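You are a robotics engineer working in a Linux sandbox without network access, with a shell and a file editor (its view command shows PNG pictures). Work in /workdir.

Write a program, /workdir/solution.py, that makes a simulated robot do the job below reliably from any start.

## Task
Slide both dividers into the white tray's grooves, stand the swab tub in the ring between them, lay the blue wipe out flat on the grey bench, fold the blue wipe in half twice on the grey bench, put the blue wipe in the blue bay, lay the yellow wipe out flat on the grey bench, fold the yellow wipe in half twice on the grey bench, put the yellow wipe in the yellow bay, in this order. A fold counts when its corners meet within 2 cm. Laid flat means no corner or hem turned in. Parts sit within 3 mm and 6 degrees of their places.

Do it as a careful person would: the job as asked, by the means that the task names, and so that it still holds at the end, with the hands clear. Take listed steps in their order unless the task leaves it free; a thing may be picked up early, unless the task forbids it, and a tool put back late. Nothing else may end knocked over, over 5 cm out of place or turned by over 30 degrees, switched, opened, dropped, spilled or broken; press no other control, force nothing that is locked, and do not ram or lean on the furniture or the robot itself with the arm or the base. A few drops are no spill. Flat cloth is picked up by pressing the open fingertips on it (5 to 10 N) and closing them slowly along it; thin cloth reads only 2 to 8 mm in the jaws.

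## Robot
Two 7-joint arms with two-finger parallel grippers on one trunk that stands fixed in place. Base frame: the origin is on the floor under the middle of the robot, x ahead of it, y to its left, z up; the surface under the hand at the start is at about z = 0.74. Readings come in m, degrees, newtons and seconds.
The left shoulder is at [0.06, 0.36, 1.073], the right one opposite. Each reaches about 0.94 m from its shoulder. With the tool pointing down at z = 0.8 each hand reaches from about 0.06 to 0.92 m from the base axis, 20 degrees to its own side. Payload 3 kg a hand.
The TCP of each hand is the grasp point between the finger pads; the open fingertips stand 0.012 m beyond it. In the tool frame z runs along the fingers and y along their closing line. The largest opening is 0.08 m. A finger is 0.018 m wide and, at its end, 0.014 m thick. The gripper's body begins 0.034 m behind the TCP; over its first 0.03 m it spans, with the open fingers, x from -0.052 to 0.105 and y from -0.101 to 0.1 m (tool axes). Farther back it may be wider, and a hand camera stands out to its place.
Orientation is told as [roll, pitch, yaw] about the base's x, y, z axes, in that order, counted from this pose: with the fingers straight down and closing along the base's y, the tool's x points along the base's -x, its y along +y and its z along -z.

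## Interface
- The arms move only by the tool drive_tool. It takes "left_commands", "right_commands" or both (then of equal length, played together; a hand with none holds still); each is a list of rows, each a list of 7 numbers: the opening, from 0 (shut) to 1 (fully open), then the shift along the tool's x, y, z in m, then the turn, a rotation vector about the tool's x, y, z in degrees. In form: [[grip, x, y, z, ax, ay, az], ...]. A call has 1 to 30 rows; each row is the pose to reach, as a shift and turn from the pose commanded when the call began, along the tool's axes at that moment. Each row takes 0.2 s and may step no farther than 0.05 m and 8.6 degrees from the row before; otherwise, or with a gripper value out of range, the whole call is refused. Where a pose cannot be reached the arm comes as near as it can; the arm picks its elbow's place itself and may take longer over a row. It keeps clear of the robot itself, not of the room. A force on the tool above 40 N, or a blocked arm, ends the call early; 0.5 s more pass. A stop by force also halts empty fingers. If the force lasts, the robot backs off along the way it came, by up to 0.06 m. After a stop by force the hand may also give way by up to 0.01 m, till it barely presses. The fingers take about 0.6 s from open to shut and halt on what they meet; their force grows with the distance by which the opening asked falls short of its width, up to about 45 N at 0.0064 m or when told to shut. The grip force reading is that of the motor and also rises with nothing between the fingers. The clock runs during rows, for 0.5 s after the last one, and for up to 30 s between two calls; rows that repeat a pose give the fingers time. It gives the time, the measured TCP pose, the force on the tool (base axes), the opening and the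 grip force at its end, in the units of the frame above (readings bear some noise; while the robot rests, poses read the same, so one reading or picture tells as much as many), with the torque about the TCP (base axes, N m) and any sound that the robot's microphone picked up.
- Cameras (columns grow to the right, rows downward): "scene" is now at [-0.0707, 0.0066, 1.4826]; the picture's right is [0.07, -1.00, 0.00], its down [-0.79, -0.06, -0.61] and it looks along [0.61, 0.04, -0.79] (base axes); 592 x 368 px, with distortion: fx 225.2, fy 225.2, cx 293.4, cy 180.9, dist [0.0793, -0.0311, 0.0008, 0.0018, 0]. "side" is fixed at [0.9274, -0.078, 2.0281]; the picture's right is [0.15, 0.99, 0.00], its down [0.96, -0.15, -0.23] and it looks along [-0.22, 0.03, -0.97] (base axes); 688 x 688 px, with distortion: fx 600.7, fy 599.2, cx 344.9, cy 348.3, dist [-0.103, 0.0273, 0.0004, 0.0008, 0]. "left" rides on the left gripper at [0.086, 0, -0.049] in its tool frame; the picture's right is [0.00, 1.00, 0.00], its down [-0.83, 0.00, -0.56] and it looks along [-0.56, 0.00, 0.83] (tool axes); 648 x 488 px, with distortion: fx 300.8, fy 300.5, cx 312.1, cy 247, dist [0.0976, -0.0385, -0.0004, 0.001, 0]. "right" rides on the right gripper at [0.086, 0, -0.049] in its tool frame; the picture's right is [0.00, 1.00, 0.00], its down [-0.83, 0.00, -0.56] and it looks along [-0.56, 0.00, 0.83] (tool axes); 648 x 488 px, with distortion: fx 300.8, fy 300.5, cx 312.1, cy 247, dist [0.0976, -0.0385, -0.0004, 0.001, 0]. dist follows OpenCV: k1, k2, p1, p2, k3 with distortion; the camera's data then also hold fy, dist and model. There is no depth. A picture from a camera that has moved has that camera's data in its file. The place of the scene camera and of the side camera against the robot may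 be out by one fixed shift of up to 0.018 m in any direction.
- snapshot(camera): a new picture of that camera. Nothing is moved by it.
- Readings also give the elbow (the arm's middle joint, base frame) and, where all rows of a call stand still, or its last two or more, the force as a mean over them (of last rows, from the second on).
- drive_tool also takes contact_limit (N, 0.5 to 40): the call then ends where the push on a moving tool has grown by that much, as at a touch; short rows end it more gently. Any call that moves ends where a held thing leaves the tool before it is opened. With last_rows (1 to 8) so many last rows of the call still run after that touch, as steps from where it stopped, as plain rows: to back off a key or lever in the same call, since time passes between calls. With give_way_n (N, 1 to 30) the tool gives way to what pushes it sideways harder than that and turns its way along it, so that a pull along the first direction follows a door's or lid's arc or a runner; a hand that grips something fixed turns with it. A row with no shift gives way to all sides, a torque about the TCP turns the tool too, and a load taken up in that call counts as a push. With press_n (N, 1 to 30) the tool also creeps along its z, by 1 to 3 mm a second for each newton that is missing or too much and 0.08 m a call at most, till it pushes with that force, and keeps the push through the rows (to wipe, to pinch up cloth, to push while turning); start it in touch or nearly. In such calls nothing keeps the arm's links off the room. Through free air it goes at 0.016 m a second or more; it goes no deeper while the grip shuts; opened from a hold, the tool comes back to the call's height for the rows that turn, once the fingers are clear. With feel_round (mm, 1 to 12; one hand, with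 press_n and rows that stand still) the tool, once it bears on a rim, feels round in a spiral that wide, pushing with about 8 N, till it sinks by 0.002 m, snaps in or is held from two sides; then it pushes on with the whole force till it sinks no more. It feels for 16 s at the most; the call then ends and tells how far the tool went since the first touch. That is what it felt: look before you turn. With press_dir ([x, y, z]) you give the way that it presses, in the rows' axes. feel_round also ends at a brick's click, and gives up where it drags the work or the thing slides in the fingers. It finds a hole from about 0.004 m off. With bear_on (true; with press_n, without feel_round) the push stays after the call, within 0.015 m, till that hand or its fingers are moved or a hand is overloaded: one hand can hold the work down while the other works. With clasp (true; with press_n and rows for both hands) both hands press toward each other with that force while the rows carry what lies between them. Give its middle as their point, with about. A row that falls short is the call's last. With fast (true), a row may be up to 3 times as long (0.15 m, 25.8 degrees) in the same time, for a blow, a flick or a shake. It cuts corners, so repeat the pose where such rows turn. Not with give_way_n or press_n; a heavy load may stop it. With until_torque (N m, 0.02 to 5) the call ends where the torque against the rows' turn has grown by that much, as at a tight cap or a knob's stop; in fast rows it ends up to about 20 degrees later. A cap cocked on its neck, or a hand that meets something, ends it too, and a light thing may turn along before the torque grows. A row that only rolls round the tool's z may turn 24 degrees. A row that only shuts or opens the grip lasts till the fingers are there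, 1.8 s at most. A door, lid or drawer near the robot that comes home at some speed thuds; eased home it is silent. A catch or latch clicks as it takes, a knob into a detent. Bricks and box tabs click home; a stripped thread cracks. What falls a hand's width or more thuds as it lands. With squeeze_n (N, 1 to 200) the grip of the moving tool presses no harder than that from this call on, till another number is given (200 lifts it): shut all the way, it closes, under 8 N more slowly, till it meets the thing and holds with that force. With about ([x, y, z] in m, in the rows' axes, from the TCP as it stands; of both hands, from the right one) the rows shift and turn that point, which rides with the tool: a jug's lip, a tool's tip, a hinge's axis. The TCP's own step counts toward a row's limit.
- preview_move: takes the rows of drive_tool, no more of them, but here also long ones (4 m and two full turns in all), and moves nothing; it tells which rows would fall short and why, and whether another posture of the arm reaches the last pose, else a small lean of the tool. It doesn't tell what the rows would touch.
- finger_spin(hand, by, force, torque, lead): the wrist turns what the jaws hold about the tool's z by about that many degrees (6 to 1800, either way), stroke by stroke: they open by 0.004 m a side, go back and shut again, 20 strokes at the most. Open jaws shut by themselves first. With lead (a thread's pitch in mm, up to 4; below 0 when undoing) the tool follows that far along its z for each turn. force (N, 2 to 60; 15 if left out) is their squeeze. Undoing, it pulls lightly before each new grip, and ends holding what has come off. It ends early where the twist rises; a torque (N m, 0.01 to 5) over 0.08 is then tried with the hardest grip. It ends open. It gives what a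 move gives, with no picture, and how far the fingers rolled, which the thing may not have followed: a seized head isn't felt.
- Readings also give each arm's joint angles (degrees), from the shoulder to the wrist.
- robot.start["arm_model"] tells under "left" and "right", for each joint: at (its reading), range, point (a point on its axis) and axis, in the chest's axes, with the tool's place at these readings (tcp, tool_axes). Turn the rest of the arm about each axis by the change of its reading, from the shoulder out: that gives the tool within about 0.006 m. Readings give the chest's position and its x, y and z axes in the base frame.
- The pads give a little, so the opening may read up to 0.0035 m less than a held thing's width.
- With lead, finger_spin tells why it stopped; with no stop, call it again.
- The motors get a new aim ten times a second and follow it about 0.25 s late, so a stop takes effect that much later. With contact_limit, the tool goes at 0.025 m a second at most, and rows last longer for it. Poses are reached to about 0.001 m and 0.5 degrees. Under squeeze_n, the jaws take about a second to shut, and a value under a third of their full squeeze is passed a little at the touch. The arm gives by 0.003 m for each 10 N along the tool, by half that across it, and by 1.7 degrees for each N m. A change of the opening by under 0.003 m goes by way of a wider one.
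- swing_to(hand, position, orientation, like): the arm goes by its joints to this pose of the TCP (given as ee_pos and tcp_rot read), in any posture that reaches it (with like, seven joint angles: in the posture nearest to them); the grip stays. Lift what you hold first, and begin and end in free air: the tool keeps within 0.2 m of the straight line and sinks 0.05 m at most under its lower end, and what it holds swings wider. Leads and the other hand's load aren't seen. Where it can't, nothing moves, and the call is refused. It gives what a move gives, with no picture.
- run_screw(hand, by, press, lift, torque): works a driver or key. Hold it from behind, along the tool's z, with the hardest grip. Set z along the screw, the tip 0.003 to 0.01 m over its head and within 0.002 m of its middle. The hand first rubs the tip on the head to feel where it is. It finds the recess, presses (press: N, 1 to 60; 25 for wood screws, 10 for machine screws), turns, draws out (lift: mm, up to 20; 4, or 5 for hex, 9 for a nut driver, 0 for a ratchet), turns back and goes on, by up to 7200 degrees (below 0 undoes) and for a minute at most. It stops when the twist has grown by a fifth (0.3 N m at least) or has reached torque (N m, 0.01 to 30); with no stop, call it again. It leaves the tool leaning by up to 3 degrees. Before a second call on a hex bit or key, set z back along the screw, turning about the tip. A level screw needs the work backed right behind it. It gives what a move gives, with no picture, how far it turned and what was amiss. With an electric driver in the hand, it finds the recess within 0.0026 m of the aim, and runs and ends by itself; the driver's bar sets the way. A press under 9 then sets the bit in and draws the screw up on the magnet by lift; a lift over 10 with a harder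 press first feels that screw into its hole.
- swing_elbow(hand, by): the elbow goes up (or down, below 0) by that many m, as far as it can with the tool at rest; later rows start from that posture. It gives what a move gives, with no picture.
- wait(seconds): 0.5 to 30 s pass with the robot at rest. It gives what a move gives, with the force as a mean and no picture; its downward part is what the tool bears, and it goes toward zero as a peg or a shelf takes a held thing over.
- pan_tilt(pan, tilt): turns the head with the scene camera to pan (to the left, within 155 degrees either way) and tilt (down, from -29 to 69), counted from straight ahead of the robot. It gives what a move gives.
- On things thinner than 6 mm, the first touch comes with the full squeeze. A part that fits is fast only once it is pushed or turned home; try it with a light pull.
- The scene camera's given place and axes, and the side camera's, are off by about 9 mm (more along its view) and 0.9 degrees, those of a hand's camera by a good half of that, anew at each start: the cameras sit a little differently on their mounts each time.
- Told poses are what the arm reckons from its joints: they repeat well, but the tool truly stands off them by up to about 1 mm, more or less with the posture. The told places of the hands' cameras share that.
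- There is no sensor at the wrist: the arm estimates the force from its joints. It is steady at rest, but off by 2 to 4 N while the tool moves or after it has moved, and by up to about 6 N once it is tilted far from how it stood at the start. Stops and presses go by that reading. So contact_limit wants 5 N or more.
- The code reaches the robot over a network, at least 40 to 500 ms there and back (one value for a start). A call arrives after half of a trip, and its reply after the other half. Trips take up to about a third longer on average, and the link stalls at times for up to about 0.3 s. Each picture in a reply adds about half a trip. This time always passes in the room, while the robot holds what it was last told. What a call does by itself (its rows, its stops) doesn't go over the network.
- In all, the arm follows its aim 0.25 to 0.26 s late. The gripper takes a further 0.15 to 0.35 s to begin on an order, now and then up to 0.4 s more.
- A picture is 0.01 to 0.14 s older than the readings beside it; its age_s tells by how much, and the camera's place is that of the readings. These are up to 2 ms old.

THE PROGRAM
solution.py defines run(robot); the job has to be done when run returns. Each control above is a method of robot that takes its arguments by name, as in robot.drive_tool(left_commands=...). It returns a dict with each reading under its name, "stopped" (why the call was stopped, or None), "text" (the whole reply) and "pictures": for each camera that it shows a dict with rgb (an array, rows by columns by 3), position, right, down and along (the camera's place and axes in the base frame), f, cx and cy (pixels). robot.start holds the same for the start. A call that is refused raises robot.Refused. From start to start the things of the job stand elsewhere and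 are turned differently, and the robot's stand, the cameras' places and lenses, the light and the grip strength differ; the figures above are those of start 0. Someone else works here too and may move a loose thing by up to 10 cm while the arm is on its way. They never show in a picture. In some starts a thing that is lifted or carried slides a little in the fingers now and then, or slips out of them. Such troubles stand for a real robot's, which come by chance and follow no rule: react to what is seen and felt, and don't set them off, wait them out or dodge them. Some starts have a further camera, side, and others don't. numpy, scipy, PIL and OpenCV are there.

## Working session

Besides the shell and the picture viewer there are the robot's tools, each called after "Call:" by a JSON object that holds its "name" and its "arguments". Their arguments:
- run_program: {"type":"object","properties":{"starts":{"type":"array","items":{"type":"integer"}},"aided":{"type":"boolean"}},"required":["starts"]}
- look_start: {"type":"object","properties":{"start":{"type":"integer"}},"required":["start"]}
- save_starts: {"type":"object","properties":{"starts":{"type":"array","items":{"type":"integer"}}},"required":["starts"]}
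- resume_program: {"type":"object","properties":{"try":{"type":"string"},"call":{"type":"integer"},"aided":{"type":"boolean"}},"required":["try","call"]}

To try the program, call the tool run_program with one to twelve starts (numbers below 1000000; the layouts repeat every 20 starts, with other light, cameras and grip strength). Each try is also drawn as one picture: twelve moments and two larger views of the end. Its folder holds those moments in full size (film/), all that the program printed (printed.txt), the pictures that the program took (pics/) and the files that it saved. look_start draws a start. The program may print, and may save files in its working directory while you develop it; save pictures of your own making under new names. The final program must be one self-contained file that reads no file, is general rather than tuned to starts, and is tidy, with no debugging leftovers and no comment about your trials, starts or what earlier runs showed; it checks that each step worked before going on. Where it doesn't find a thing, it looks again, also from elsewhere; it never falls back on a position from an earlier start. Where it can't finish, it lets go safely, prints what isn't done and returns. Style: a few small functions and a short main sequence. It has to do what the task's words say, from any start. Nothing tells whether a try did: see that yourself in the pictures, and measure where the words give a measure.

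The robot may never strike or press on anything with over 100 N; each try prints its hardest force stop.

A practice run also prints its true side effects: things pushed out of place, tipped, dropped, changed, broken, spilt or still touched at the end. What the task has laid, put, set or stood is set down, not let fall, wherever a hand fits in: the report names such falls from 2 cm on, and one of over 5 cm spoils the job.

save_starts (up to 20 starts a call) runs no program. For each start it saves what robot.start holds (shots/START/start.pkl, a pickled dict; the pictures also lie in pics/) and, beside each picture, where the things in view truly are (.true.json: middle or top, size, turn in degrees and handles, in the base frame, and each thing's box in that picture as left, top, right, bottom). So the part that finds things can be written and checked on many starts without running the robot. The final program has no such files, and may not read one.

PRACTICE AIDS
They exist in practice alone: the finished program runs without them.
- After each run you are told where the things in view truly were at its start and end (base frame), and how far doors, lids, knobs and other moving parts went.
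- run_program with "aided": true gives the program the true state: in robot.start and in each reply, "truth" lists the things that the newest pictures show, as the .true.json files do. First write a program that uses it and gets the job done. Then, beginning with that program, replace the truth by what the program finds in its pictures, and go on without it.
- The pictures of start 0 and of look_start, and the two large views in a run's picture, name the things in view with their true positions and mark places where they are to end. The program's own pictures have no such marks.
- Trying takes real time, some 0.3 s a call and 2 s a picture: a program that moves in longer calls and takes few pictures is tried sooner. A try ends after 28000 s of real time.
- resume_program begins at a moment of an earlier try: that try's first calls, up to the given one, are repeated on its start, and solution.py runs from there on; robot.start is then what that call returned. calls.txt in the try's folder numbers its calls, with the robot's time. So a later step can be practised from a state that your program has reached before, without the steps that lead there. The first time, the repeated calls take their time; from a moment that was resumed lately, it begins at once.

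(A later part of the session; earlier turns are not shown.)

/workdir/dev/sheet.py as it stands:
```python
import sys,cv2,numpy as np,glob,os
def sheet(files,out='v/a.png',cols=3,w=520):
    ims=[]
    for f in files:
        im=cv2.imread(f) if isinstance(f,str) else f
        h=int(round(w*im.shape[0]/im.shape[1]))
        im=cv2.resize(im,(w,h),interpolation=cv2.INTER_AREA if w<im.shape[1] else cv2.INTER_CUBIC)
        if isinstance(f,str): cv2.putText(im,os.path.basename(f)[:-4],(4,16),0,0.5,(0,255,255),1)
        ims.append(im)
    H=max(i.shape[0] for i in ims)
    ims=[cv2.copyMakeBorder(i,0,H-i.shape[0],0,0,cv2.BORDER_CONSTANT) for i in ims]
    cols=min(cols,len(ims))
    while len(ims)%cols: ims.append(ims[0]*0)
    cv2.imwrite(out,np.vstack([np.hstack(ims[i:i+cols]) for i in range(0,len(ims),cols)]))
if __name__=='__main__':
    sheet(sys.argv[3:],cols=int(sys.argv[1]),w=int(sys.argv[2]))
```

Call:
{"name": "run_program", "arguments": {"starts": [0,2,3,4,7,8], "aided": true}}

```text
start 0: the program ran to its end; ended at 113 s after 48 calls; force stops 1, the hardest at 40 N; side effects: none; picture: runs/006_start0/film.png
truly, at the start (base frame, m): red divider middle [0.792, -0.352, 0.774], turned -83.0 degrees; red divider middle [0.836, -0.346, 0.774], turned -83.0 degrees; swab tub middle [0.794, -0.056, 0.785], turned -125.0 degrees; blue wipe middle [0.674, 0.419, 0.758], its own corners [[0.61, 0.477, 0.741], [0.615, 0.39, 0.741], [0.664, 0.314, 0.741], [0.759, 0.481, 0.745]], 32% lying open; grey bench top [0.62, 0.052, 0.74], turned -90.0 degrees; blue bay top [0.64, -0.187, 0.744], turned 180.0 degrees; yellow wipe middle [0.702, 0.123, 0.755], its own corners [[0.743, 0.062, 0.741], [0.78, 0.173, 0.764], [0.65, 0.233, 0.741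], [0.632, 0.016, 0.745]], 43% lying open; yellow bay top [0.64, -0.409, 0.744], turned 180.0 degrees; white tray middle [0.64, -0.298, 0.762], turned 180.0 degrees; black slotted rest middle [0.814, -0.349, 0.75], turned -83.0 degrees
truly, at the end (base frame, m): red divider middle [0.792, -0.352, 0.774], turned -83.0 degrees; red divider middle [0.836, -0.346, 0.774], turned -83.0 degrees; swab tub middle [0.794, -0.056, 0.785], turned -125.0 degrees; blue wipe middle [0.674, 0.419, 0.758], its own corners [[0.61, 0.477, 0.741], [0.615, 0.39, 0.741], [0.664, 0.314, 0.741], [0.759, 0.481, 0.745]], 32% lying open; grey bench top [0.62, 0.052, 0.74], turned -90.0 degrees; blue bay top [0.64, -0.187, 0.744], turned 180.0 degrees; yellow wipe middle [0.402, -0.016, 0.749], its own corners [[0.42, -0.063, 0.741], [0.403, 0.028, 0.741], [0.301, -0.084, 0.748], [0.315, -0.066, 0.741]], 37% lying open; yellow bay top [0.64, -0.409, 0.744], turned 180.0 degrees; white tray middle [0.64, -0.298, 0.762], turned 180.0 degrees
start d01,12,23,30,02,13 [119, 145, 218, 120, 195, 217] 0.43 0.786
flat d01,12,23,30,02,13 [244, 238, 236, 240, 341, 337] 0.96 0.75
w 0.0 0.0
fold1 d01,12,23,30,02,13 [244, 239, 235, 243, 344, 336] 0.97 0.748
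w 0.0013
fold2 d01,12,23,30,02,13 [214, 217, 27, 246, 243, 196] 0.53 0.774
w 0.0057
lifted d01,12,23,30,02,13 [67, 87, 11, 90, 86, 82] 0.2 0.922
put d01,12,23,30,02,13 [93, 152, 24, 105, 121, 129] 0.37 0.777
real 287 elbows [0.365, -0.3661]

start 2: the program ran to its end; ended at 90 s after 48 calls; force stops 1, the hardest at 42 N; side effects: none; picture: runs/006_start2/film.png
truly, at the start (base frame, m): red divider middle [0.787, -0.265, 0.774], turned -75.0 degrees; red divider middle [0.83, -0.254, 0.774], turned -75.0 degrees; swab tub middle [0.857, -0.039, 0.785], turned -138.0 degrees; blue wipe middle [0.616, 0.391, 0.757], its own corners [[0.575, 0.424, 0.741], [0.547, 0.365, 0.759], [0.615, 0.264, 0.741], [0.724, 0.431, 0.746]], 37% lying open; grey bench top [0.62, 0.052, 0.74], turned -90.0 degrees; blue bay top [0.64, -0.187, 0.744], turned 180.0 degrees; yellow wipe middle [0.771, 0.077, 0.754], its own corners [[0.806, 0.043, 0.742], [0.837, 0.151, 0.751], [0.709, 0.172, 0.741], [0.714, -0.045, 0.744]], 46% lying open; yellow bay top [0.64, -0.409, 0.744], turned 180.0 degrees; white tray middle [0.64, -0.298, 0.762], turned 180.0 degrees; black slotted rest middle [0.809, -0.259, 0.75], turned -75.0 degrees
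truly, at the end (base frame, m): red divider middle [0.787, -0.265, 0.774], turned -75.0 degrees; red divider middle [0.83, -0.254, 0.774], turned -75.0 degrees; swab tub middle [0.857, -0.039, 0.785], turned -138.0 degrees; blue wipe middle [0.616, 0.391, 0.757], its own corners [[0.575, 0.424, 0.741], [0.547, 0.365, 0.759], [0.615, 0.264, 0.741], [0.724, 0.431, 0.746]], 37% lying open; grey bench top [0.62, 0.052, 0.74], turned -90.0 degrees; blue bay top [0.64, -0.187, 0.744], turned 180.0 degrees; yellow wipe middle [0.476, 0.134, 0.753], its own corners [[0.506, 0.104, 0.741], [0.489, 0.196, 0.741], [0.448, 0.209, 0.745], [0.49, 0.177, 0.746]], 29% lying open; yellow bay top [0.64, -0.409, 0.744], turned 180.0 degrees; white tray middle [0.64, -0.298, 0.762], turned 180.0 degrees; black slotted rest middle [0.809, -0.259, 0.75], turned -75.0 degrees
start d01,12,23,30,02,13 [113, 130, 217, 127, 161, 232] 0.46 0.786
flat d01,12,23,30,02,13 [143, 184, 167, 84, 237, 73] 0.44 0.78
w 0.0 0.0
fold1 d01,12,23,30,02,13 [144, 186, 167, 85, 237, 74] 0.45 0.779
w 0.0
fold2 d01,12,23,30,02,13 [143, 193, 168, 84, 237, 78] 0.46 0.778
w 0.0036
lifted d01,12,23,30,02,13 [142, 78, 87, 109, 126, 39] 0.16 0.911
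put d01,12,23,30,02,13 [94, 43, 53, 75, 120, 20] 0.29 0.779
real 232 elbows [0.353, -0.4651]

start 3: the program ran to its end; ended at 72 s after 48 calls; force stops 2, the hardest at 40 N; side effects: none; picture: runs/006_start3/film.png
truly, at the start (base frame, m): red divider middle [0.795, -0.312, 0.774], turned -95.0 degrees; red divider middle [0.838, -0.316, 0.774], turned -95.0 degrees; swab tub middle [0.788, -0.166, 0.785], turned 70.0 degrees; blue wipe middle [0.693, 0.393, 0.76], its own corners [[0.632, 0.452, 0.741], [0.615, 0.366, 0.741], [0.679, 0.309, 0.741], [0.775, 0.453, 0.745]], 32% lying open; grey bench top [0.62, 0.052, 0.74], turned -90.0 degrees; blue bay top [0.64, -0.187, 0.744], turned 180.0 degrees; yellow wipe middle [0.723, 0.1, 0.756], its own corners [[0.755, 0.064, 0.741], [0.803, 0.145, 0.779], [0.685, 0.211, 0.741], [0.63, 0.01, 0.743]], 42% lying open; yellow bay top [0.64, -0.409, 0.744], turned 180.0 degrees; white tray middle [0.64, -0.298, 0.762], turned 180.0 degrees; black slotted rest middle [0.817, -0.314, 0.75], turned -95.0 degrees
truly, at the end (base frame, m): red divider middle [0.795, -0.312, 0.774], turned -95.0 degrees; red divider middle [0.838, -0.316, 0.774], turned -95.0 degrees; swab tub middle [0.788, -0.166, 0.785], turned 70.0 degrees; blue wipe middle [0.693, 0.393, 0.76], its own corners [[0.632, 0.452, 0.741], [0.615, 0.366, 0.741], [0.679, 0.309, 0.741], [0.775, 0.453, 0.745]], 32% lying open; grey bench top [0.62, 0.052, 0.74], turned -90.0 degrees; blue bay top [0.64, -0.187, 0.744], turned 180.0 degrees; yellow wipe middle [0.501, 0.187, 0.752], its own corners [[0.566, 0.137, 0.741], [0.474, 0.21, 0.742], [0.394, 0.213, 0.747], [0.454, 0.141, 0.742]], 31% lying open; yellow bay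 top [0.64, -0.409, 0.744], turned 180.0 degrees
start d01,12,23,30,02,13 [102, 140, 208, 136, 163, 222] 0.42 0.793
flat d01,12,23,30,02,13 [158, 120, 108, 161, 268, 51] 0.35 0.783
w 0.0 0.0
fold1 d01,12,23,30,02,13 [156, 117, 105, 156, 260, 49] 0.34 0.768
w 0.0
fold2 d01,12,23,30,02,13 [156, 118, 103, 154, 257, 50] 0.34 0.773
w 0.0045
lifted d01,12,23,30,02,13 [79, 99, 74, 118, 151, 83] 0.19 0.861
put d01,12,23,30,02,13 [117, 80, 94, 112, 188, 72] 0.31 0.778
real 234 elbows [0.5409, -0.3671]

start 4: the program ran to its end; ended at 110 s after 48 calls; force stops 0; side effects: none; picture: runs/006_start4/film.png
truly, at the start (base frame, m): red divider middle [0.839, -0.273, 0.774], turned -86.0 degrees; red divider middle [0.883, -0.27, 0.774], turned -86.0 degrees; swab tub middle [0.773, -0.015, 0.785], turned -66.0 degrees; blue wipe middle [0.641, 0.398, 0.76], its own corners [[0.567, 0.417, 0.742], [0.586, 0.33, 0.741], [0.659, 0.294, 0.741], [0.713, 0.483, 0.745]], 36% lying open; grey bench top [0.62, 0.052, 0.74], turned -90.0 degrees; blue bay top [0.64, -0.187, 0.744], turned 180.0 degrees; yellow wipe middle [0.701, 0.117, 0.753], its own corners [[0.721, 0.088, 0.747], [0.755, 0.193, 0.742], [0.653, 0.213, 0.741], [0.648, -0.001, 0.743]], 42% lying open; yellow bay top [0.64, -0.409, 0.744], turned 180.0 degrees; white tray middle [0.64, -0.298, 0.762], turned 180.0 degrees; black slotted rest middle [0.861, -0.272, 0.75], turned -86.0 degrees
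truly, at the end (base frame, m): red divider middle [0.839, -0.273, 0.774], turned -86.0 degrees; red divider middle [0.883, -0.27, 0.774], turned -86.0 degrees; swab tub middle [0.774, -0.016, 0.785], turned -66.0 degrees; blue wipe middle [0.641, 0.398, 0.76], its own corners [[0.567, 0.417, 0.742], [0.586, 0.33, 0.741], [0.659, 0.294, 0.741], [0.713, 0.483, 0.745]], 36% lying open; grey bench top [0.62, 0.052, 0.74], turned -90.0 degrees; blue bay top [0.647, -0.201, 0.744], turned 180.0 degrees; yellow wipe middle [0.493, 0.025, 0.753], its own corners [[0.496, 0.003, 0.741], [0.525, 0.084, 0.741], [0.482, 0.112, 0.747], [0.558, -0.029, 0.751]], 31% lying open; yellow bay top [0.646, -0.423, 0.744], turned 180.0 degrees; white tray middle [0.647, -0.312, 0.762], turned 180.0 degrees; black slotted rest middle [0.861, -0.272, 0.75], turned -86.0 degrees
start d01,12,23,30,02,13 [110, 104, 214, 115, 142, 222] 0.42 0.788
flat d01,12,23,30,02,13 [244, 238, 231, 238, 339, 333] 0.97 0.749
w 0.0 0.0002
fold1 d01,12,23,30,02,13 [243, 126, 241, 81, 282, 240] 0.71 0.753
w 0.0
fold2 d01,12,23,30,02,13 [241, 127, 241, 82, 283, 238] 0.71 0.753
w 0.003
lifted d01,12,23,30,02,13 [78, 24, 81, 87, 86, 90] 0.17 0.909
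put d01,12,23,30,02,13 [86, 52, 160, 70, 110, 118] 0.31 0.783
real 281 elbows [0.3601, -0.364]

start 7: the program ran to its end; ended at 112 s after 48 calls; force stops 0; side effects: none; picture: runs/006_start7/film.png
truly, at the start (base frame, m): red divider middle [0.805, -0.308, 0.774], turned -111.0 degrees; red divider middle [0.846, -0.324, 0.774], turned -111.0 degrees; swab tub middle [0.833, -0.005, 0.785], turned -55.0 degrees; blue wipe middle [0.664, 0.406, 0.757], its own corners [[0.613, 0.418, 0.741], [0.618, 0.336, 0.745], [0.721, 0.307, 0.744], [0.718, 0.497, 0.746]], 37% lying open; grey bench top [0.62, 0.052, 0.74], turned -90.0 degrees; blue bay top [0.64, -0.187, 0.744], turned 180.0 degrees; yellow wipe middle [0.735, 0.11, 0.755], its own corners [[0.754, 0.07, 0.741], [0.819, 0.146, 0.769], [0.664, 0.217, 0.741], [0.672, 0.008, 0.744]], 40% lying open; yellow bay top [0.64, -0.409, 0.744], turned 180.0 degrees; white tray middle [0.64, -0.298, 0.762], turned 180.0 degrees; black slotted rest middle [0.826, -0.316, 0.75], turned -111.0 degrees
truly, at the end (base frame, m): red divider middle [0.805, -0.308, 0.774], turned -111.0 degrees; red divider middle [0.846, -0.324, 0.774], turned -111.0 degrees; swab tub middle [0.833, -0.005, 0.785], turned -55.0 degrees; blue wipe middle [0.664, 0.406, 0.757], its own corners [[0.613, 0.418, 0.741], [0.618, 0.336, 0.745], [0.721, 0.307, 0.744], [0.718, 0.497, 0.746]], 37% lying open; grey bench top [0.62, 0.052, 0.74], turned -90.0 degrees; blue bay top [0.64, -0.187, 0.744], turned 180.0 degrees; yellow wipe middle [0.51, -0.04, 0.748], its own corners [[0.545, -0.062, 0.741], [0.55, -0.101, 0.753], [0.594, -0.099, 0.741], [0.581, -0.062, 0.743]], 29% lying open; yellow bay top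 [0.64, -0.409, 0.744], turned 180.0 degrees; white tray middle [0.64, -0.298, 0.762], turned 180.0 degrees; black slotted rest middle [0.826, -0.316, 0.75], turned -111.0 degrees
start d01,12,23,30,02,13 [104, 173, 209, 103, 172, 203] 0.4 0.79
flat d01,12,23,30,02,13 [245, 241, 243, 237, 349, 335] 0.98 0.751
w 0.0029 0.0025
fold1 d01,12,23,30,02,13 [245, 46, 243, 18, 239, 252] 0.56 0.754
w 0.0076
fold2 d01,12,23,30,02,13 [38, 53, 35, 25, 53, 48] 0.32 0.767
w 0.0043
lifted d01,12,23,30,02,13 [28, 53, 32, 42, 44, 37] 0.14 0.915
put d01,12,23,30,02,13 [41, 46, 39, 36, 61, 51] 0.29 0.771
real 277 elbows [0.3651, -0.367]

start 8: the program ran to its end; ended at 103 s after 48 calls; force stops 3, the hardest at 45 N; side effects: none; picture: runs/006_start8/film.png
truly, at the start (base frame, m): red divider middle [0.791, -0.253, 0.774], turned -87.0 degrees; red divider middle [0.835, -0.251, 0.774], turned -87.0 degrees; swab tub middle [0.765, 0.014, 0.785], turned -134.0 degrees; blue wipe middle [0.636, 0.381, 0.758], its own corners [[0.57, 0.433, 0.741], [0.545, 0.347, 0.741], [0.638, 0.279, 0.741], [0.719, 0.454, 0.745]], 35% lying open; grey bench top [0.62, 0.052, 0.74], turned -90.0 degrees; blue bay top [0.64, -0.187, 0.744], turned 180.0 degrees; yellow wipe middle [0.729, 0.118, 0.755], its own corners [[0.767, 0.065, 0.741], [0.823, 0.165, 0.753], [0.689, 0.229, 0.741], [0.659, 0.021, 0.742]], 41% lying open; yellow bay top [0.64, -0.409, 0.744], turned 180.0 degrees; white tray middle [0.64, -0.298, 0.762], turned 180.0 degrees; black slotted rest middle [0.813, -0.252, 0.75], turned -87.0 degrees
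truly, at the end (base frame, m): red divider middle [0.791, -0.253, 0.774], turned -87.0 degrees; red divider middle [0.835, -0.251, 0.774], turned -87.0 degrees; swab tub middle [0.771, 0.017, 0.785], turned -132.0 degrees; blue wipe middle [0.636, 0.381, 0.758], its own corners [[0.57, 0.433, 0.741], [0.545, 0.347, 0.741], [0.638, 0.279, 0.741], [0.719, 0.454, 0.745]], 35% lying open; grey bench top [0.62, 0.052, 0.74], turned -90.0 degrees; blue bay top [0.64, -0.187, 0.744], turned 180.0 degrees; yellow wipe middle [0.487, 0.141, 0.752], its own corners [[0.571, 0.128, 0.741], [0.461, 0.197, 0.741], [0.391, 0.176, 0.745], [0.463, 0.12, 0.741]], 35% lying open; yellow bay top [0.64, -0.409, 0.744], turned 180.0 degrees
start d01,12,23,30,02,13 [115, 149, 210, 117, 182, 219] 0.41 0.791
flat d01,12,23,30,02,13 [140, 120, 131, 138, 259, 50] 0.37 0.784
w 0.0 0.0
fold1 d01,12,23,30,02,13 [140, 116, 129, 137, 255, 51] 0.38 0.78
w 0.014
fold2 d01,12,23,30,02,13 [140, 116, 129, 137, 255, 51] 0.38 0.78
w 0.0029
lifted d01,12,23,30,02,13 [118, 100, 84, 86, 146, 104] 0.2 0.876
put d01,12,23,30,02,13 [130, 73, 91, 108, 186, 77] 0.35 0.79
real 246 elbows [0.5459, -0.472]
```

```bash
cd /workdir; grep -h '!!' runs/006*/log.txt | sed 's/ ey[^]]*]//g' | cut -c1-300; python3 dev/sheet.py 8 250 $(ls runs/006*/pics/*.png | grep -v "side\|/000")
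```

```text
[16] t50.3 {'press_n': 7} l:[0.332,0.1534,0.7545][0.0,0.2,-90.7] F[0.4,-0.4,-0.3] w0.0244 r:[0.3287,-0.0467,0.7538][-0.3,-0.2,89.1] F[0.4,-0.5,1.8] w0.0242  !! stops so far: 1, the hardest at 40 N  !! stopped in row 4 (left hand): the force on the tool passed its limit at 40 N (the readings are from
[17] t54.8 {'press_n': 7} l:[0.3319,0.1529,0.754][0.2,0.2,-90.6] F[0.7,0.7,3.3] w0.0 r:[0.3293,-0.0463,0.7537][-0.3,-0.4,88.9] F[-0.1,-0.2,10.8] w0.0  !! stops so far: 1, the hardest at 40 N
[19] t59.3  l:[0.5495,0.1513,0.7599][0.2,0.2,-90.8] F[0.5,-0.7,-0.4] w0.0 r:[0.5488,-0.0564,0.7597][0.2,-0.1,89.4] F[1.2,-0.5,-0.2] w0.0  !! stops so far: 1, the hardest at 40 N
[20] t61.0  l:[0.5493,0.1513,0.7599][0.2,0.2,-90.8] F[0.5,-0.4,-0.6] w0.0299 r:[0.5485,-0.0562,0.7597][0.1,-0.2,89.4] F[1.2,-0.4,-0.3] w0.0299  !! stops so far: 1, the hardest at 40 N
[22] t64.1  l:[0.5045,0.0435,0.9067][-0.1,21.9,-59.9] F[1.0,0.3,0.1] w0.0299 r:[0.419,-0.3176,0.9805][0.0,-0.3,44.9] F[0.2,0.2,-1.0] w0.0299  !! stops so far: 1, the hardest at 40 N
[25] t67.3  l:[0.3901,0.1579,0.8206][-0.1,-0.1,-1.3] F[1.5,-0.4,-0.7] w0.024  !! stops so far: 1, the hardest at 40 N
[26] t68.7  l:[0.3891,0.1578,0.7581][0.0,0.2,-1.6] F[2.6,0.7,0.8] w0.024  !! stops so far: 1, the hardest at 40 N
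[27] t70.2 {'press_n': 7} l:[0.3903,0.1575,0.754][0.1,0.1,-1.6] F[1.0,-0.1,1.3] w0.024  !! stops so far: 1, the hardest at 40 N
[28] t72.5 {'press_n': 7} l:[0.3905,0.1568,0.7537][0.0,0.2,-1.5] F[-3.8,3.3,25.0] w0.0013  !! stops so far: 1, the hardest at 40 N
[29] t76.1  l:[0.3818,-0.0606,0.7613][0.1,0.3,-1.6] F[-0.5,2.3,0.5] w0.0013  !! stops so far: 1, the hardest at 40 N
[31] t78.4  l:[0.382,-0.0608,0.7612][0.0,0.3,-1.5] F[-0.6,2.2,0.2] w0.0301  !! stops so far: 1, the hardest at 40 N
[32] t81.5  l:[0.5088,-0.0263,0.8588][0.2,21.8,-60.2] F[-0.2,-0.1,1.3] w0.0304 r:[0.4205,-0.3198,0.9808][-0.1,-0.1,44.9] F[0.7,-0.4,2.6] w0.0299  !! stops so far: 1, the hardest at 40 N
[35] t85.4  l:[0.4497,0.3283,0.9994][0.0,0.2,-44.8] F[0.4,1.0,0.4] w0.0304  !! stops so far: 1, the hardest at 40 N
[36] t87.8  r:[0.4109,-0.0008,0.8182][-0.2,0.5,-0.2] F[-0.4,-0.6,0.3] w0.0796  !! stops so far: 1, the hardest at 40 N
[37] t89.1  r:[0.4122,0.0002,0.7621][0.0,-0.1,0.1] F[0.3,-0.1,0.0] w0.0796  !! stops so far: 1, the hardest at 40 N
[38] t90.6 {'press_n': 7} r:[0.4126,0.0006,0.7543][0.2,-0.1,0.0] F[-0.6,-1.2,7.6] w0.0796  !! stops so far: 1, the hardest at 40 N
[39] t96.0 {'press_n': 7} r:[0.4126,0.0012,0.7549][0.0,-0.1,0.5] F[-1.6,-0.6,8.1] w0.0057  !! stops so far: 1, the hardest at 40 N
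[40] t97.5  r:[0.4113,-0.0005,0.9017][0.0,-0.2,0.3] F[0.8,-0.9,-0.9] w0.0057  !! stops so far: 1, the hardest at 40 N
[43] t99.7  r:[0.4066,-0.0051,0.7643][-0.1,0.0,-0.1] F[-0.2,0.8,-0.5] w0.0057  !! stops so far: 1, the hardest at 40 N
[44] t101.1 {'press_n': 4} r:[0.4067,-0.0059,0.76][0.0,-0.1,0.1] F[0.6,0.7,1.4] w0.0057  !! stops so far: 1, the hardest at 40 N
[45] t108.2 {'press_n': 4} r:[0.4064,-0.0058,0.7559][0.1,-0.1,0.1] F[0.7,-1.0,0.6] w0.0796  !! stops so far: 1, the hardest at 40 N
[46] t112.4  l:[0.5097,-0.0261,0.8579][0.1,22.0,-59.9] F[0.8,-0.4,0.3] w0.0304 r:[0.4199,-0.3192,0.9801][-0.1,0.0,44.9] F[-0.5,-0.5,-2.7] w0.0799  !! stops so far: 1, the hardest at 40 N
[14] t37.9  l:[0.3496,0.1751,0.8206][-0.1,0.1,-1.7] F[0.5,-0.8,0.3] w0.03 r:[0.4767,0.1455,0.8264][-0.1,0.0,172.9] F[0.1,0.5,-1.0] w0.0302  !! right hand out of reach, approached as far as the arm can: row 16 (row 16: the arm would meet the other arm; short by 0.022 m and 6.0 degrees)
[15] t39.8  l:[0.35,0.1754,0.7817][0.5,0.2,-1.6] F[0.2,-0.8,-1.1] w0.03 r:[0.4794,0.1603,0.7744][0.1,0.3,177.3] F[-0.6,-0.2,-0.4] w0.0302  !! left hand out of reach, approached as far as the arm can: row 3 (row 3: the arm would meet the other arm; short by 0.009 m and 0.0 degrees)
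[19] t47.1  l:[0.4914,0.2304,0.7842][2.0,-3.6,-6.0] F[0.3,-1.1,-1.9] w0.0 r:[0.5448,0.1166,0.788][2.2,-4.3,172.0] F[-0.5,0.8,-2.2] w0.0  !! stops so far: 1, the hardest at 42 N  !! stopped in row 15 (right hand): the force on the tool passed its limit at 42 N (the readings are from after the stop) (
[20] t49.0  l:[0.4907,0.2292,0.7855][1.6,-3.1,-5.4] F[-0.3,-0.8,-0.6] w0.03 r:[0.5437,0.1172,0.7892][1.7,-3.5,173.0] F[-0.5,0.3,-0.2] w0.03  !! stops so far: 1, the hardest at 42 N
[22] t52.1  l:[0.4961,0.1505,0.8722][0.8,7.4,-28.2] F[0.0,-1.5,-0.7] w0.03 r:[0.491,-0.0607,0.9041][0.7,-2.0,120.5] F[-0.9,0.4,-0.6] w0.03  !! the right forearm leant on something, up to 59 N  !! stops so far: 2, the hardest at 42 N  !! stopped in row 10 (right hand): the arm was blocked; the comman
[25] t55.8  l:[0.3739,0.1851,0.82][-0.2,-0.2,23.4] F[-0.7,-1.2,-0.5] w0.03  !! the right forearm leant on something, up to 25 N  !! stops so far: 2, the hardest at 42 N
[26] t57.3  l:[0.3735,0.1864,0.7583][0.1,0.1,23.4] F[-0.4,-0.5,0.3] w0.03  !! the right forearm leant on something, up to 17 N  !! stops so far: 2, the hardest at 42 N
[27] t58.8 {'press_n': 7} l:[0.3746,0.1859,0.7544][-0.2,0.0,23.5] F[0.2,0.0,5.8] w0.0298  !! the right forearm leant on something, up to 16 N  !! stops so far: 2, the hardest at 42 N
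[28] t61.6 {'press_n': 7} l:[0.3742,0.1863,0.7545][-0.1,0.0,23.4] F[0.1,-1.0,7.1] w0.0  !! the right forearm leant on something, up to 18 N  !! stops so far: 2, the hardest at 42 N
[29] t65.3  l:[0.4801,0.1293,0.7606][0.3,0.2,23.4] F[0.5,-0.6,0.6] w0.0  !! the right forearm leant on something, up to 20 N  !! stops so far: 2, the hardest at 42 N
[31] t67.5  l:[0.4803,0.1291,0.7607][0.2,0.2,23.4] F[0.4,-0.3,0.5] w0.03  !! the right forearm leant on something, up to 14 N  !! stops so far: 2, the hardest at 42 N
[32] t68.5  l:[0.4796,0.1289,0.7639][0.0,0.1,23.3] F[-1.4,-0.9,0.6] w0.03 r:[0.4884,-0.0592,0.9062][0.6,-2.2,120.6] F[-1.7,0.1,-1.1] w0.03  !! the right forearm leant on something, up to 43 N  !! stops so far: 3, the hardest at 42 N  !! stopped in row 2 (right hand): the arm was blocked; the command
[35] t71.7  l:[0.4505,0.3299,0.999][-0.2,0.1,-45.1] F[0.1,0.0,-0.2] w0.03  !! the right forearm leant on something, up to 12 N  !! stops so far: 3, the hardest at 42 N
[36] t73.7  r:[0.4786,0.1391,0.8201][0.1,0.0,90.0] F[-2.1,0.2,-1.5] w0.0601  !! stops so far: 3, the hardest at 42 N
[37] t75.1  r:[0.4802,0.1383,0.7623][0.0,-0.1,90.1] F[-1.3,0.2,-0.3] w0.0601  !! stops so far: 3, the hardest at 42 N
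[38] t76.6 {'press_n': 7} r:[0.4805,0.139,0.7549][-0.4,-0.2,90.0] F[-1.1,-2.2,6.9] w0.0598  !! stops so far: 3, the hardest at 42 N
[39] t79.5 {'press_n': 7} r:[0.4804,0.1404,0.7554][-0.1,0.0,90.2] F[-2.0,-1.8,7.2] w0.0036  !! stops so far: 3, the hardest at 42 N
[40] t81.0  r:[0.4808,0.1381,0.9014][0.1,0.1,90.2] F[-1.3,1.5,-2.2] w0.0036  !! stops so far: 3, the hardest at 42 N
[43] t83.1  r:[0.4803,0.1395,0.766][-0.3,-0.4,89.7] F[-0.7,0.7,4.8] w0.0036  !! stops so far: 3, the hardest at 42 N
[44] t84.7 {'press_n': 4} r:[0.4804,0.1394,0.7661][-0.3,-0.4,89.7] F[-0.3,0.8,4.3] w0.0036  !! stops so far: 3, the hardest at 42 N
[45] t86.6 {'press_n': 4} r:[0.4801,0.1387,0.76][-0.2,-0.4,89.7] F[-0.5,0.9,1.4] w0.0596  !! stops so far: 3, the hardest at 42 N
[46] t89.4  l:[0.4846,0.1248,0.9462][0.2,12.6,-53.2] F[-0.7,-3.4,-0.4] w0.03 r:[0.4474,-0.115,0.9097][-0.8,-0.2,65.2] F[-0.3,0.7,-1.3] w0.0596  !! the right forearm leant on something, up to 109 N  !! stops so far: 4, the hardest at 42 N  !! stopped in row 11 (right hand): the arm was blocked (forea
[10] t19.6 {'press_n': 4} l:[0.3419,0.1555,0.7552][0.1,-0.2,-45.2] F[-1.4,0.1,1.9] w0.0067 r:[0.3387,-0.0589,0.7526][0.0,0.5,45.2] F[1.6,0.4,-1.2] w0.0061  !! stops so far: 1, the hardest at 40 N  !! stopped in row 1 (right hand): the force on the tool passed its limit at 40 N (the readings are from
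[11] t22.3  l:[0.4473,0.0563,0.975][0.0,22.1,-60.0] F[-1.5,1.8,-0.5] w0.0198 r:[0.4193,-0.3199,0.9808][0.3,0.0,45.0] F[-1.0,0.2,-0.3] w0.0198  !! stops so far: 1, the hardest at 40 N
[14] t27.1  l:[0.3615,0.1461,0.8417][-0.2,3.0,-23.9] F[0.0,-0.1,0.4] w0.016 r:[0.4175,0.0532,0.8472][0.5,0.3,140.8] F[2.5,-0.5,1.2] w0.016  !! right hand out of reach, approached as far as the arm can: row 12 (row 12: the arm would meet the other arm; short by 0.02 m and 5.0 degrees)  !! stops so fa
[15] t28.1  l:[0.3576,0.15,0.8176][0.0,2.6,-22.1] F[-0.1,0.2,0.9] w0.016 r:[0.4166,0.0671,0.8304][-0.1,0.4,144.2] F[1.7,1.4,2.3] w0.016  !! right hand out of reach, approached as far as the arm can: row 2 (row 2: the arm would meet the other arm; short by 0.013 m and 2.0 degrees)  !! stops so far: 1
[16] t29.5 {'press_n': 7} l:[0.357,0.1501,0.8105][0.0,2.6,-22.1] F[-0.2,0.3,1.7] w0.016 r:[0.417,0.0672,0.8269][-0.2,0.3,144.2] F[2.4,0.3,2.2] w0.016  !! stops so far: 1, the hardest at 40 N
[17] t33.4 {'press_n': 7} l:[0.3563,0.1505,0.7973][0.0,2.6,-22.1] F[-0.3,1.2,1.1] w0.0 r:[0.4176,0.0673,0.8037][-0.1,0.3,144.5] F[-0.5,0.9,1.0] w0.0  !! stops so far: 1, the hardest at 40 N
[19] t38.2  l:[0.4499,0.1739,0.7607][-0.2,-0.4,-17.8] F[-0.7,0.5,0.3] w0.0 r:[0.5597,0.1218,0.7597][0.1,0.0,162.3] F[0.9,0.2,1.2] w0.0  !! stops so far: 1, the hardest at 40 N
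[20] t39.9  l:[0.4501,0.1745,0.7603][-0.2,-0.4,-17.8] F[-1.0,0.7,-0.1] w0.0301 r:[0.56,0.1221,0.7596][0.1,0.0,162.3] F[0.5,0.0,0.7] w0.0301  !! stops so far: 1, the hardest at 40 N
[22] t40.9  l:[0.4504,0.1745,0.7649][-0.2,-0.4,-17.8] F[-0.6,1.3,-0.6] w0.0301 r:[0.5597,0.1214,0.789][0.1,0.0,162.3] F[2.2,0.0,-0.8] w0.0301  !! left hand out of reach, approached as far as the arm can: row 1 (row 1: the arm would meet the other arm; short by 0.025 m and 0.0 degrees)  !! stops so f
[25] t42.4  l:[0.4504,0.1743,0.7649][-0.2,-0.4,-17.8] F[-0.7,1.2,-0.5] w0.016  !! left hand out of reach, approached as far as the arm can: row 1 (row 1: the arm would meet the other arm; short by 0.009 m and 8.0 degrees)  !! stops so far: 1, the hardest at 40 N
[26] t43.2  l:[0.4504,0.1743,0.7649][-0.2,-0.4,-17.8] F[-0.3,1.3,-0.5] w0.016  !! left hand out of reach, approached as far as the arm can: row 1 (row 1: the arm would meet the other arm; short by 0.008 m and 8.0 degrees)  !! stops so far: 1, the hardest at 40 N
[27] t44.6 {'press_n': 7} l:[0.4506,0.1747,0.7574][-0.1,-0.5,-17.8] F[0.0,1.7,3.3] w0.016  !! stops so far: 1, the hardest at 40 N
[28] t47.4 {'press_n': 7} l:[0.4506,0.1745,0.757][0.1,-0.6,-18.0] F[0.8,0.5,6.8] w0.0  !! stops so far: 1, the hardest at 40 N
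[29] t48.4  l:[0.4504,0.1742,0.7574][-0.1,-0.3,-9.3] F[0.0,1.1,2.8] w0.0  !! left hand out of reach, approached as far as the arm can: row 2 (row 2: the arm would meet the other arm; short by 0.002 m and 7.0 degrees)  !! stops so far: 1, the hardest at 40 N
[31] t50.3  l:[0.4501,0.1739,0.7574][-0.1,-0.4,-9.4] F[-0.9,0.3,2.5] w0.0298  !! stops so far: 1, the hardest at 40 N
[32] t51.0  l:[0.4504,0.1741,0.7635][-0.1,-0.3,-9.4] F[-0.6,2.5,-1.2] w0.0298 r:[0.5597,0.1222,0.8188][0.2,0.0,162.3] F[0.9,0.3,-1.2] w0.0301  !! left hand out of reach, approached as far as the arm can: row 1 (row 1: the arm would meet the other arm; short by 0.023 m and 0.0 degrees)  !! stops so f
[35] t54.1  l:[0.4487,0.2848,0.9354][0.8,-0.5,-36.1] F[-0.7,0.2,0.7] w0.0298  !! the left forearm leant on something, up to 38 N  !! stops so far: 2, the hardest at 40 N  !! stopped in row 8 (left hand): the arm was blocked (forearm on something outside); the commanded pose is now the measured one
[36] t58.7  r:[0.4931,0.1816,0.8204][-0.1,-0.2,0.0] F[0.2,-0.7,-1.3] w0.04  !! stops so far: 2, the hardest at 40 N
[37] t60.1  r:[0.4923,0.1809,0.7618][0.4,0.1,0.3] F[1.9,-1.4,1.4] w0.04  !! stops so far: 2, the hardest at 40 N
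[38] t61.5 {'press_n': 7} r:[0.4923,0.1808,0.757][0.4,0.0,0.3] F[1.7,-0.9,2.8] w0.04  !! stops so far: 2, the hardest at 40 N
[39] t64.0 {'press_n': 7} r:[0.4927,0.1814,0.7567][0.6,0.0,0.3] F[1.3,0.9,6.9] w0.0045  !! stops so far: 2, the hardest at 40 N
[40] t65.4  r:[0.4943,0.1773,0.8571][-0.3,0.2,0.1] F[3.8,-2.4,-4.8] w0.0045  !! stops so far: 3, the hardest at 40 N  !! stopped in row 4 (left hand): the force on the tool passed its limit at 40 N (the readings are from after the stop) (hand on the other arm); the comma
[43] t67.0  r:[0.4936,0.185,0.7641][0.0,-0.1,0.3] F[0.4,-0.5,3.4] w0.0045  !! stops so far: 3, the hardest at 40 N
[44] t68.4 {'press_n': 4} r:[0.4934,0.1851,0.7639][0.0,0.0,0.3] F[0.2,0.5,3.5] w0.0045  !! stops so far: 3, the hardest at 40 N
[45] t70.4 {'press_n': 4} r:[0.493,0.1847,0.7603][0.0,0.0,0.3] F[-1.2,0.4,1.1] w0.0403  !! stops so far: 3, the hardest at 40 N
[46] t71.4  l:[0.4488,0.2833,0.9607][0.9,-0.6,-36.2] F[-1.3,0.7,0.2] w0.0298 r:[0.4934,0.1852,0.7878][0.3,-0.2,0.3] F[0.4,-1.4,1.0] w0.0403  !! the left forearm leant on something, up to 29 N  !! stops so far: 4, the hardest at 40 N  !! stopped in row 3 (left hand): the arm was blocked (forearm on s
[3] t5.4  l:[0.6971,0.2088,0.762][-0.1,0.1,-70.2] F[0.4,1.3,-2.6] w0.0196 r:[0.6814,0.041,0.7854][-6.1,-3.0,52.8] F[0.4,0.8,2.3] w0.0196  !! stops so far: 1, the hardest at 45 N  !! stopped in row 4 (right hand): the force on the tool passed its limit at 45 N (the readings are from after the stop); 
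[4] t7.1 {'press_n': 7} l:[0.6974,0.2086,0.7535][-0.1,0.0,-70.2] F[-1.6,1.6,7.8] w0.0196 r:[0.6813,0.0422,0.7852][-5.5,-3.0,52.9] F[-1.2,0.2,6.3] w0.0196  !! stops so far: 1, the hardest at 45 N
[5] t11.2 {'press_n': 7} l:[0.6976,0.2081,0.7536][0.1,0.0,-70.2] F[-1.9,0.0,6.1] w0.0018 r:[0.6822,0.0426,0.7853][-5.6,-2.9,53.0] F[-0.5,-0.1,6.8] w0.0  !! stops so far: 1, the hardest at 45 N
[6] t13.7  l:[0.698,0.2093,1.0489][-0.2,0.1,-70.2] F[-0.6,0.5,-1.2] w0.0018 r:[0.6863,0.0391,1.0798][-4.6,-2.8,53.1] F[0.1,0.8,0.4] w0.0  !! stops so far: 1, the hardest at 45 N
[7] t15.5  l:[0.6205,0.1552,1.0305][-0.1,0.3,-45.1] F[-0.7,1.4,-1.6] w0.0018 r:[0.6193,-0.0555,1.0302][-0.2,0.2,45.1] F[0.3,1.7,0.3] w0.0  !! stops so far: 1, the hardest at 45 N
[8] t20.2  l:[0.3416,0.1549,0.7561][0.0,-0.4,-44.7] F[0.0,-0.4,-0.3] w0.0018 r:[0.3401,-0.055,0.7589][0.1,-0.2,45.0] F[0.1,1.6,0.4] w0.0  !! stops so far: 1, the hardest at 45 N
[9] t21.9 {'press_n': 4} l:[0.3414,0.1544,0.7549][0.0,-0.5,-44.7] F[-2.6,1.6,3.7] w0.0018 r:[0.3401,-0.0551,0.7548][0.2,-0.1,45.1] F[-0.3,0.2,1.2] w0.0  !! stops so far: 1, the hardest at 45 N
[10] t24.0 {'press_n': 4} l:[0.3408,0.1544,0.7544][0.1,-0.4,-44.7] F[-2.4,0.5,3.5] w0.0599 r:[0.3397,-0.0546,0.7525][0.0,-0.1,45.1] F[-2.1,-0.1,5.0] w0.0605  !! stops so far: 1, the hardest at 45 N
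[11] t27.1  l:[0.447,0.0563,0.9732][-0.2,22.0,-60.1] F[0.3,1.9,-1.3] w0.0601 r:[0.4199,-0.3205,0.9781][0.2,-0.2,44.8] F[-1.5,0.7,0.0] w0.0605  !! stops so far: 1, the hardest at 45 N
[14] t32.2  l:[0.3818,0.1809,0.8204][-0.1,-0.4,-29.3] F[-3.7,2.2,1.4] w0.0202 r:[0.4632,0.1138,0.823][0.3,-0.4,146.2] F[1.9,-2.8,-2.6] w0.0205  !! right hand out of reach, approached as far as the arm can: row 13 (row 13: the arm would meet the other arm; short by 0.022 m and 5.0 degrees)  !! stops 
[15] t33.9  l:[0.3803,0.1834,0.795][-0.2,0.2,-29.2] F[-6.7,7.8,-4.7] w0.0202 r:[0.4667,0.1245,0.7932][0.0,-0.6,148.7] F[5.3,-6.0,4.2] w0.0205  !! left hand out of reach, approached as far as the arm can: row 2 (row 2: the arm would meet the other arm; short by 0.009 m and 0.0 degrees)  !! stops so f
[16] t35.5 {'press_n': 7} l:[0.3806,0.183,0.786][-0.1,0.1,-29.3] F[-6.7,6.4,-3.0] w0.0202 r:[0.4666,0.1246,0.7843][0.0,-0.6,148.7] F[4.0,-5.6,3.1] w0.0205  !! stops so far: 1, the hardest at 45 N
[17] t43.9 {'press_n': 7} l:[0.3813,0.1828,0.7554][-0.2,-0.8,-29.4] F[-7.1,7.0,7.7] w0.0 r:[0.4673,0.1248,0.7557][-0.5,0.0,148.6] F[6.2,-6.2,6.6] w0.0  !! stops so far: 1, the hardest at 45 N
[19] t47.2  l:[0.3837,0.1813,0.7788][0.2,0.0,-29.4] F[-8.9,3.6,1.6] w0.0 r:[0.4717,0.1252,0.7853][0.3,0.0,150.5] F[6.2,-2.8,-3.7] w0.0  !! left hand out of reach, approached as far as the arm can: row 2 (row 2: the arm would meet the other arm; short by 0.01 m and 0.0 degrees)  !! stops so far: 1, t
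[20] t49.3  l:[0.3837,0.1813,0.7784][0.3,0.1,-29.4] F[-6.1,4.4,1.2] w0.0301 r:[0.4713,0.1253,0.7859][0.7,-0.1,150.5] F[5.3,-3.0,-4.4] w0.0301  !! stops so far: 1, the hardest at 45 N
[22] t51.5  l:[0.3873,0.1763,0.8398][0.7,0.3,-30.7] F[-10.2,6.9,0.7] w0.0301 r:[0.4716,0.1148,0.8496][0.7,-0.3,147.9] F[8.4,-6.0,-2.4] w0.0301  !! left hand out of reach, approached as far as the arm can: row 3 (row 3: the arm would meet the other arm; short by 0.009 m and 2.0 degrees)  !! right han
[25] t54.3  l:[0.3873,0.1769,0.8389][0.5,0.2,-30.6] F[-11.4,5.7,1.3] w0.02  !! left hand out of reach, approached as far as the arm can: row 1 (row 1: the arm would meet the other arm; short by 0.004 m and 7.0 degrees)  !! stops so far: 1, the hardest at 45 N
[26] t55.3  l:[0.3874,0.1769,0.8389][0.5,0.2,-30.6] F[-11.2,5.4,1.0] w0.02  !! left hand out of reach, approached as far as the arm can: row 1 (row 1: the arm would meet the other arm; short by 0.007 m and 8.0 degrees)  !! stops so far: 1, the hardest at 45 N
[27] t57.0 {'press_n': 7} l:[0.3874,0.1764,0.836][0.6,0.2,-30.2] F[-11.9,5.1,4.8] w0.02  !! stops so far: 1, the hardest at 45 N
[28] t60.3 {'press_n': 7} l:[0.3877,0.1766,0.8325][0.2,0.1,-30.0] F[-12.9,7.6,5.9] w0.0  !! stops so far: 1, the hardest at 45 N
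[29] t64.1  l:[0.3796,0.1716,0.8406][0.6,-2.6,37.8] F[-3.4,2.1,-1.6] w0.014  !! stops so far: 2, the hardest at 45 N  !! stopped in row 10 (left hand): the force on the tool passed its limit at 40 N (the readings are from after the stop) (hand on the other arm); the comm
[31] t66.5  l:[0.3793,0.1711,0.8407][0.7,-2.1,38.3] F[-1.8,1.4,-1.2] w0.0301  !! stops so far: 2, the hardest at 45 N
[32] t69.3  l:[0.4134,0.103,0.8897][0.5,0.7,2.7] F[-4.3,3.6,0.5] w0.0301 r:[0.4678,-0.0184,0.9309][3.6,0.2,112.2] F[4.4,-2.4,0.0] w0.0301  !! the right upper arm leant on something, up to 111 N  !! hardest press of base, trunk or arm so far: 43 N  !! stops so far: 3, the hardest at 45 N  !! stopped 
[35] t74.2  l:[0.4338,0.2363,0.9568][0.0,0.1,-26.4] F[-1.4,0.7,-1.5] w0.0301  !! the left forearm leant on something, up to 59 N  !! hardest press of base, trunk or arm so far: 47 N  !! stops so far: 4, the hardest at 45 N  !! stopped in row 6 (left hand): the arm was blocked (forearm on something o
[36] t76.2  r:[0.49,0.1441,0.8199][0.1,0.3,90.3] F[-1.0,-0.2,-0.3] w0.04  !! hardest press of base, trunk or arm so far: 47 N  !! stops so far: 4, the hardest at 45 N
[37] t77.8  r:[0.4886,0.1444,0.7617][-0.1,-0.4,89.8] F[-0.3,-0.6,0.5] w0.04  !! hardest press of base, trunk or arm so far: 47 N  !! stops so far: 4, the hardest at 45 N
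[38] t79.5 {'press_n': 7} r:[0.489,0.1447,0.7563][0.0,-0.5,89.9] F[-0.3,-0.7,3.9] w0.04  !! hardest press of base, trunk or arm so far: 47 N  !! stops so far: 4, the hardest at 45 N
[39] t86.9 {'press_n': 7} r:[0.4891,0.1448,0.7564][-0.4,-0.7,90.1] F[-0.3,1.1,6.1] w0.0034  !! hardest press of base, trunk or arm so far: 47 N  !! stops so far: 4, the hardest at 45 N
[40] t88.7  r:[0.4892,0.1447,0.8704][-0.9,-0.8,90.3] F[0.3,0.6,-0.8] w0.0029  !! hardest press of base, trunk or arm so far: 47 N  !! stops so far: 5, the hardest at 45 N  !! stopped in row 4 (right hand): the force on the tool passed its limit at 40 N (the readings are from after the stop) (hand on
[43] t91.4  r:[0.4885,0.1416,0.7641][0.2,0.5,90.2] F[0.1,1.0,1.1] w0.0029  !! hardest press of base, trunk or arm so far: 47 N  !! stops so far: 5, the hardest at 45 N
[44] t93.1 {'press_n': 4} r:[0.4888,0.1416,0.7592][0.2,0.4,90.2] F[-0.8,0.8,1.7] w0.0029  !! hardest press of base, trunk or arm so far: 47 N  !! stops so far: 5, the hardest at 45 N
[45] t100.4 {'press_n': 4} r:[0.4887,0.1413,0.7558][0.3,0.4,89.7] F[-0.7,0.9,0.8] w0.04  !! hardest press of base, trunk or arm so far: 47 N  !! stops so far: 5, the hardest at 45 N
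[46] t101.8  l:[0.4335,0.2347,0.987][0.2,-0.3,-26.5] F[-2.8,-0.4,-0.6] w0.0301 r:[0.4892,0.1399,0.7881][0.2,0.3,89.6] F[0.8,-0.4,0.0] w0.04  !! the left forearm leant on something, up to 22 N  !! hardest press of base, trunk or arm so far: 47 N  !! stops so far: 6, the hardest at 45 N  !! stopped in
```

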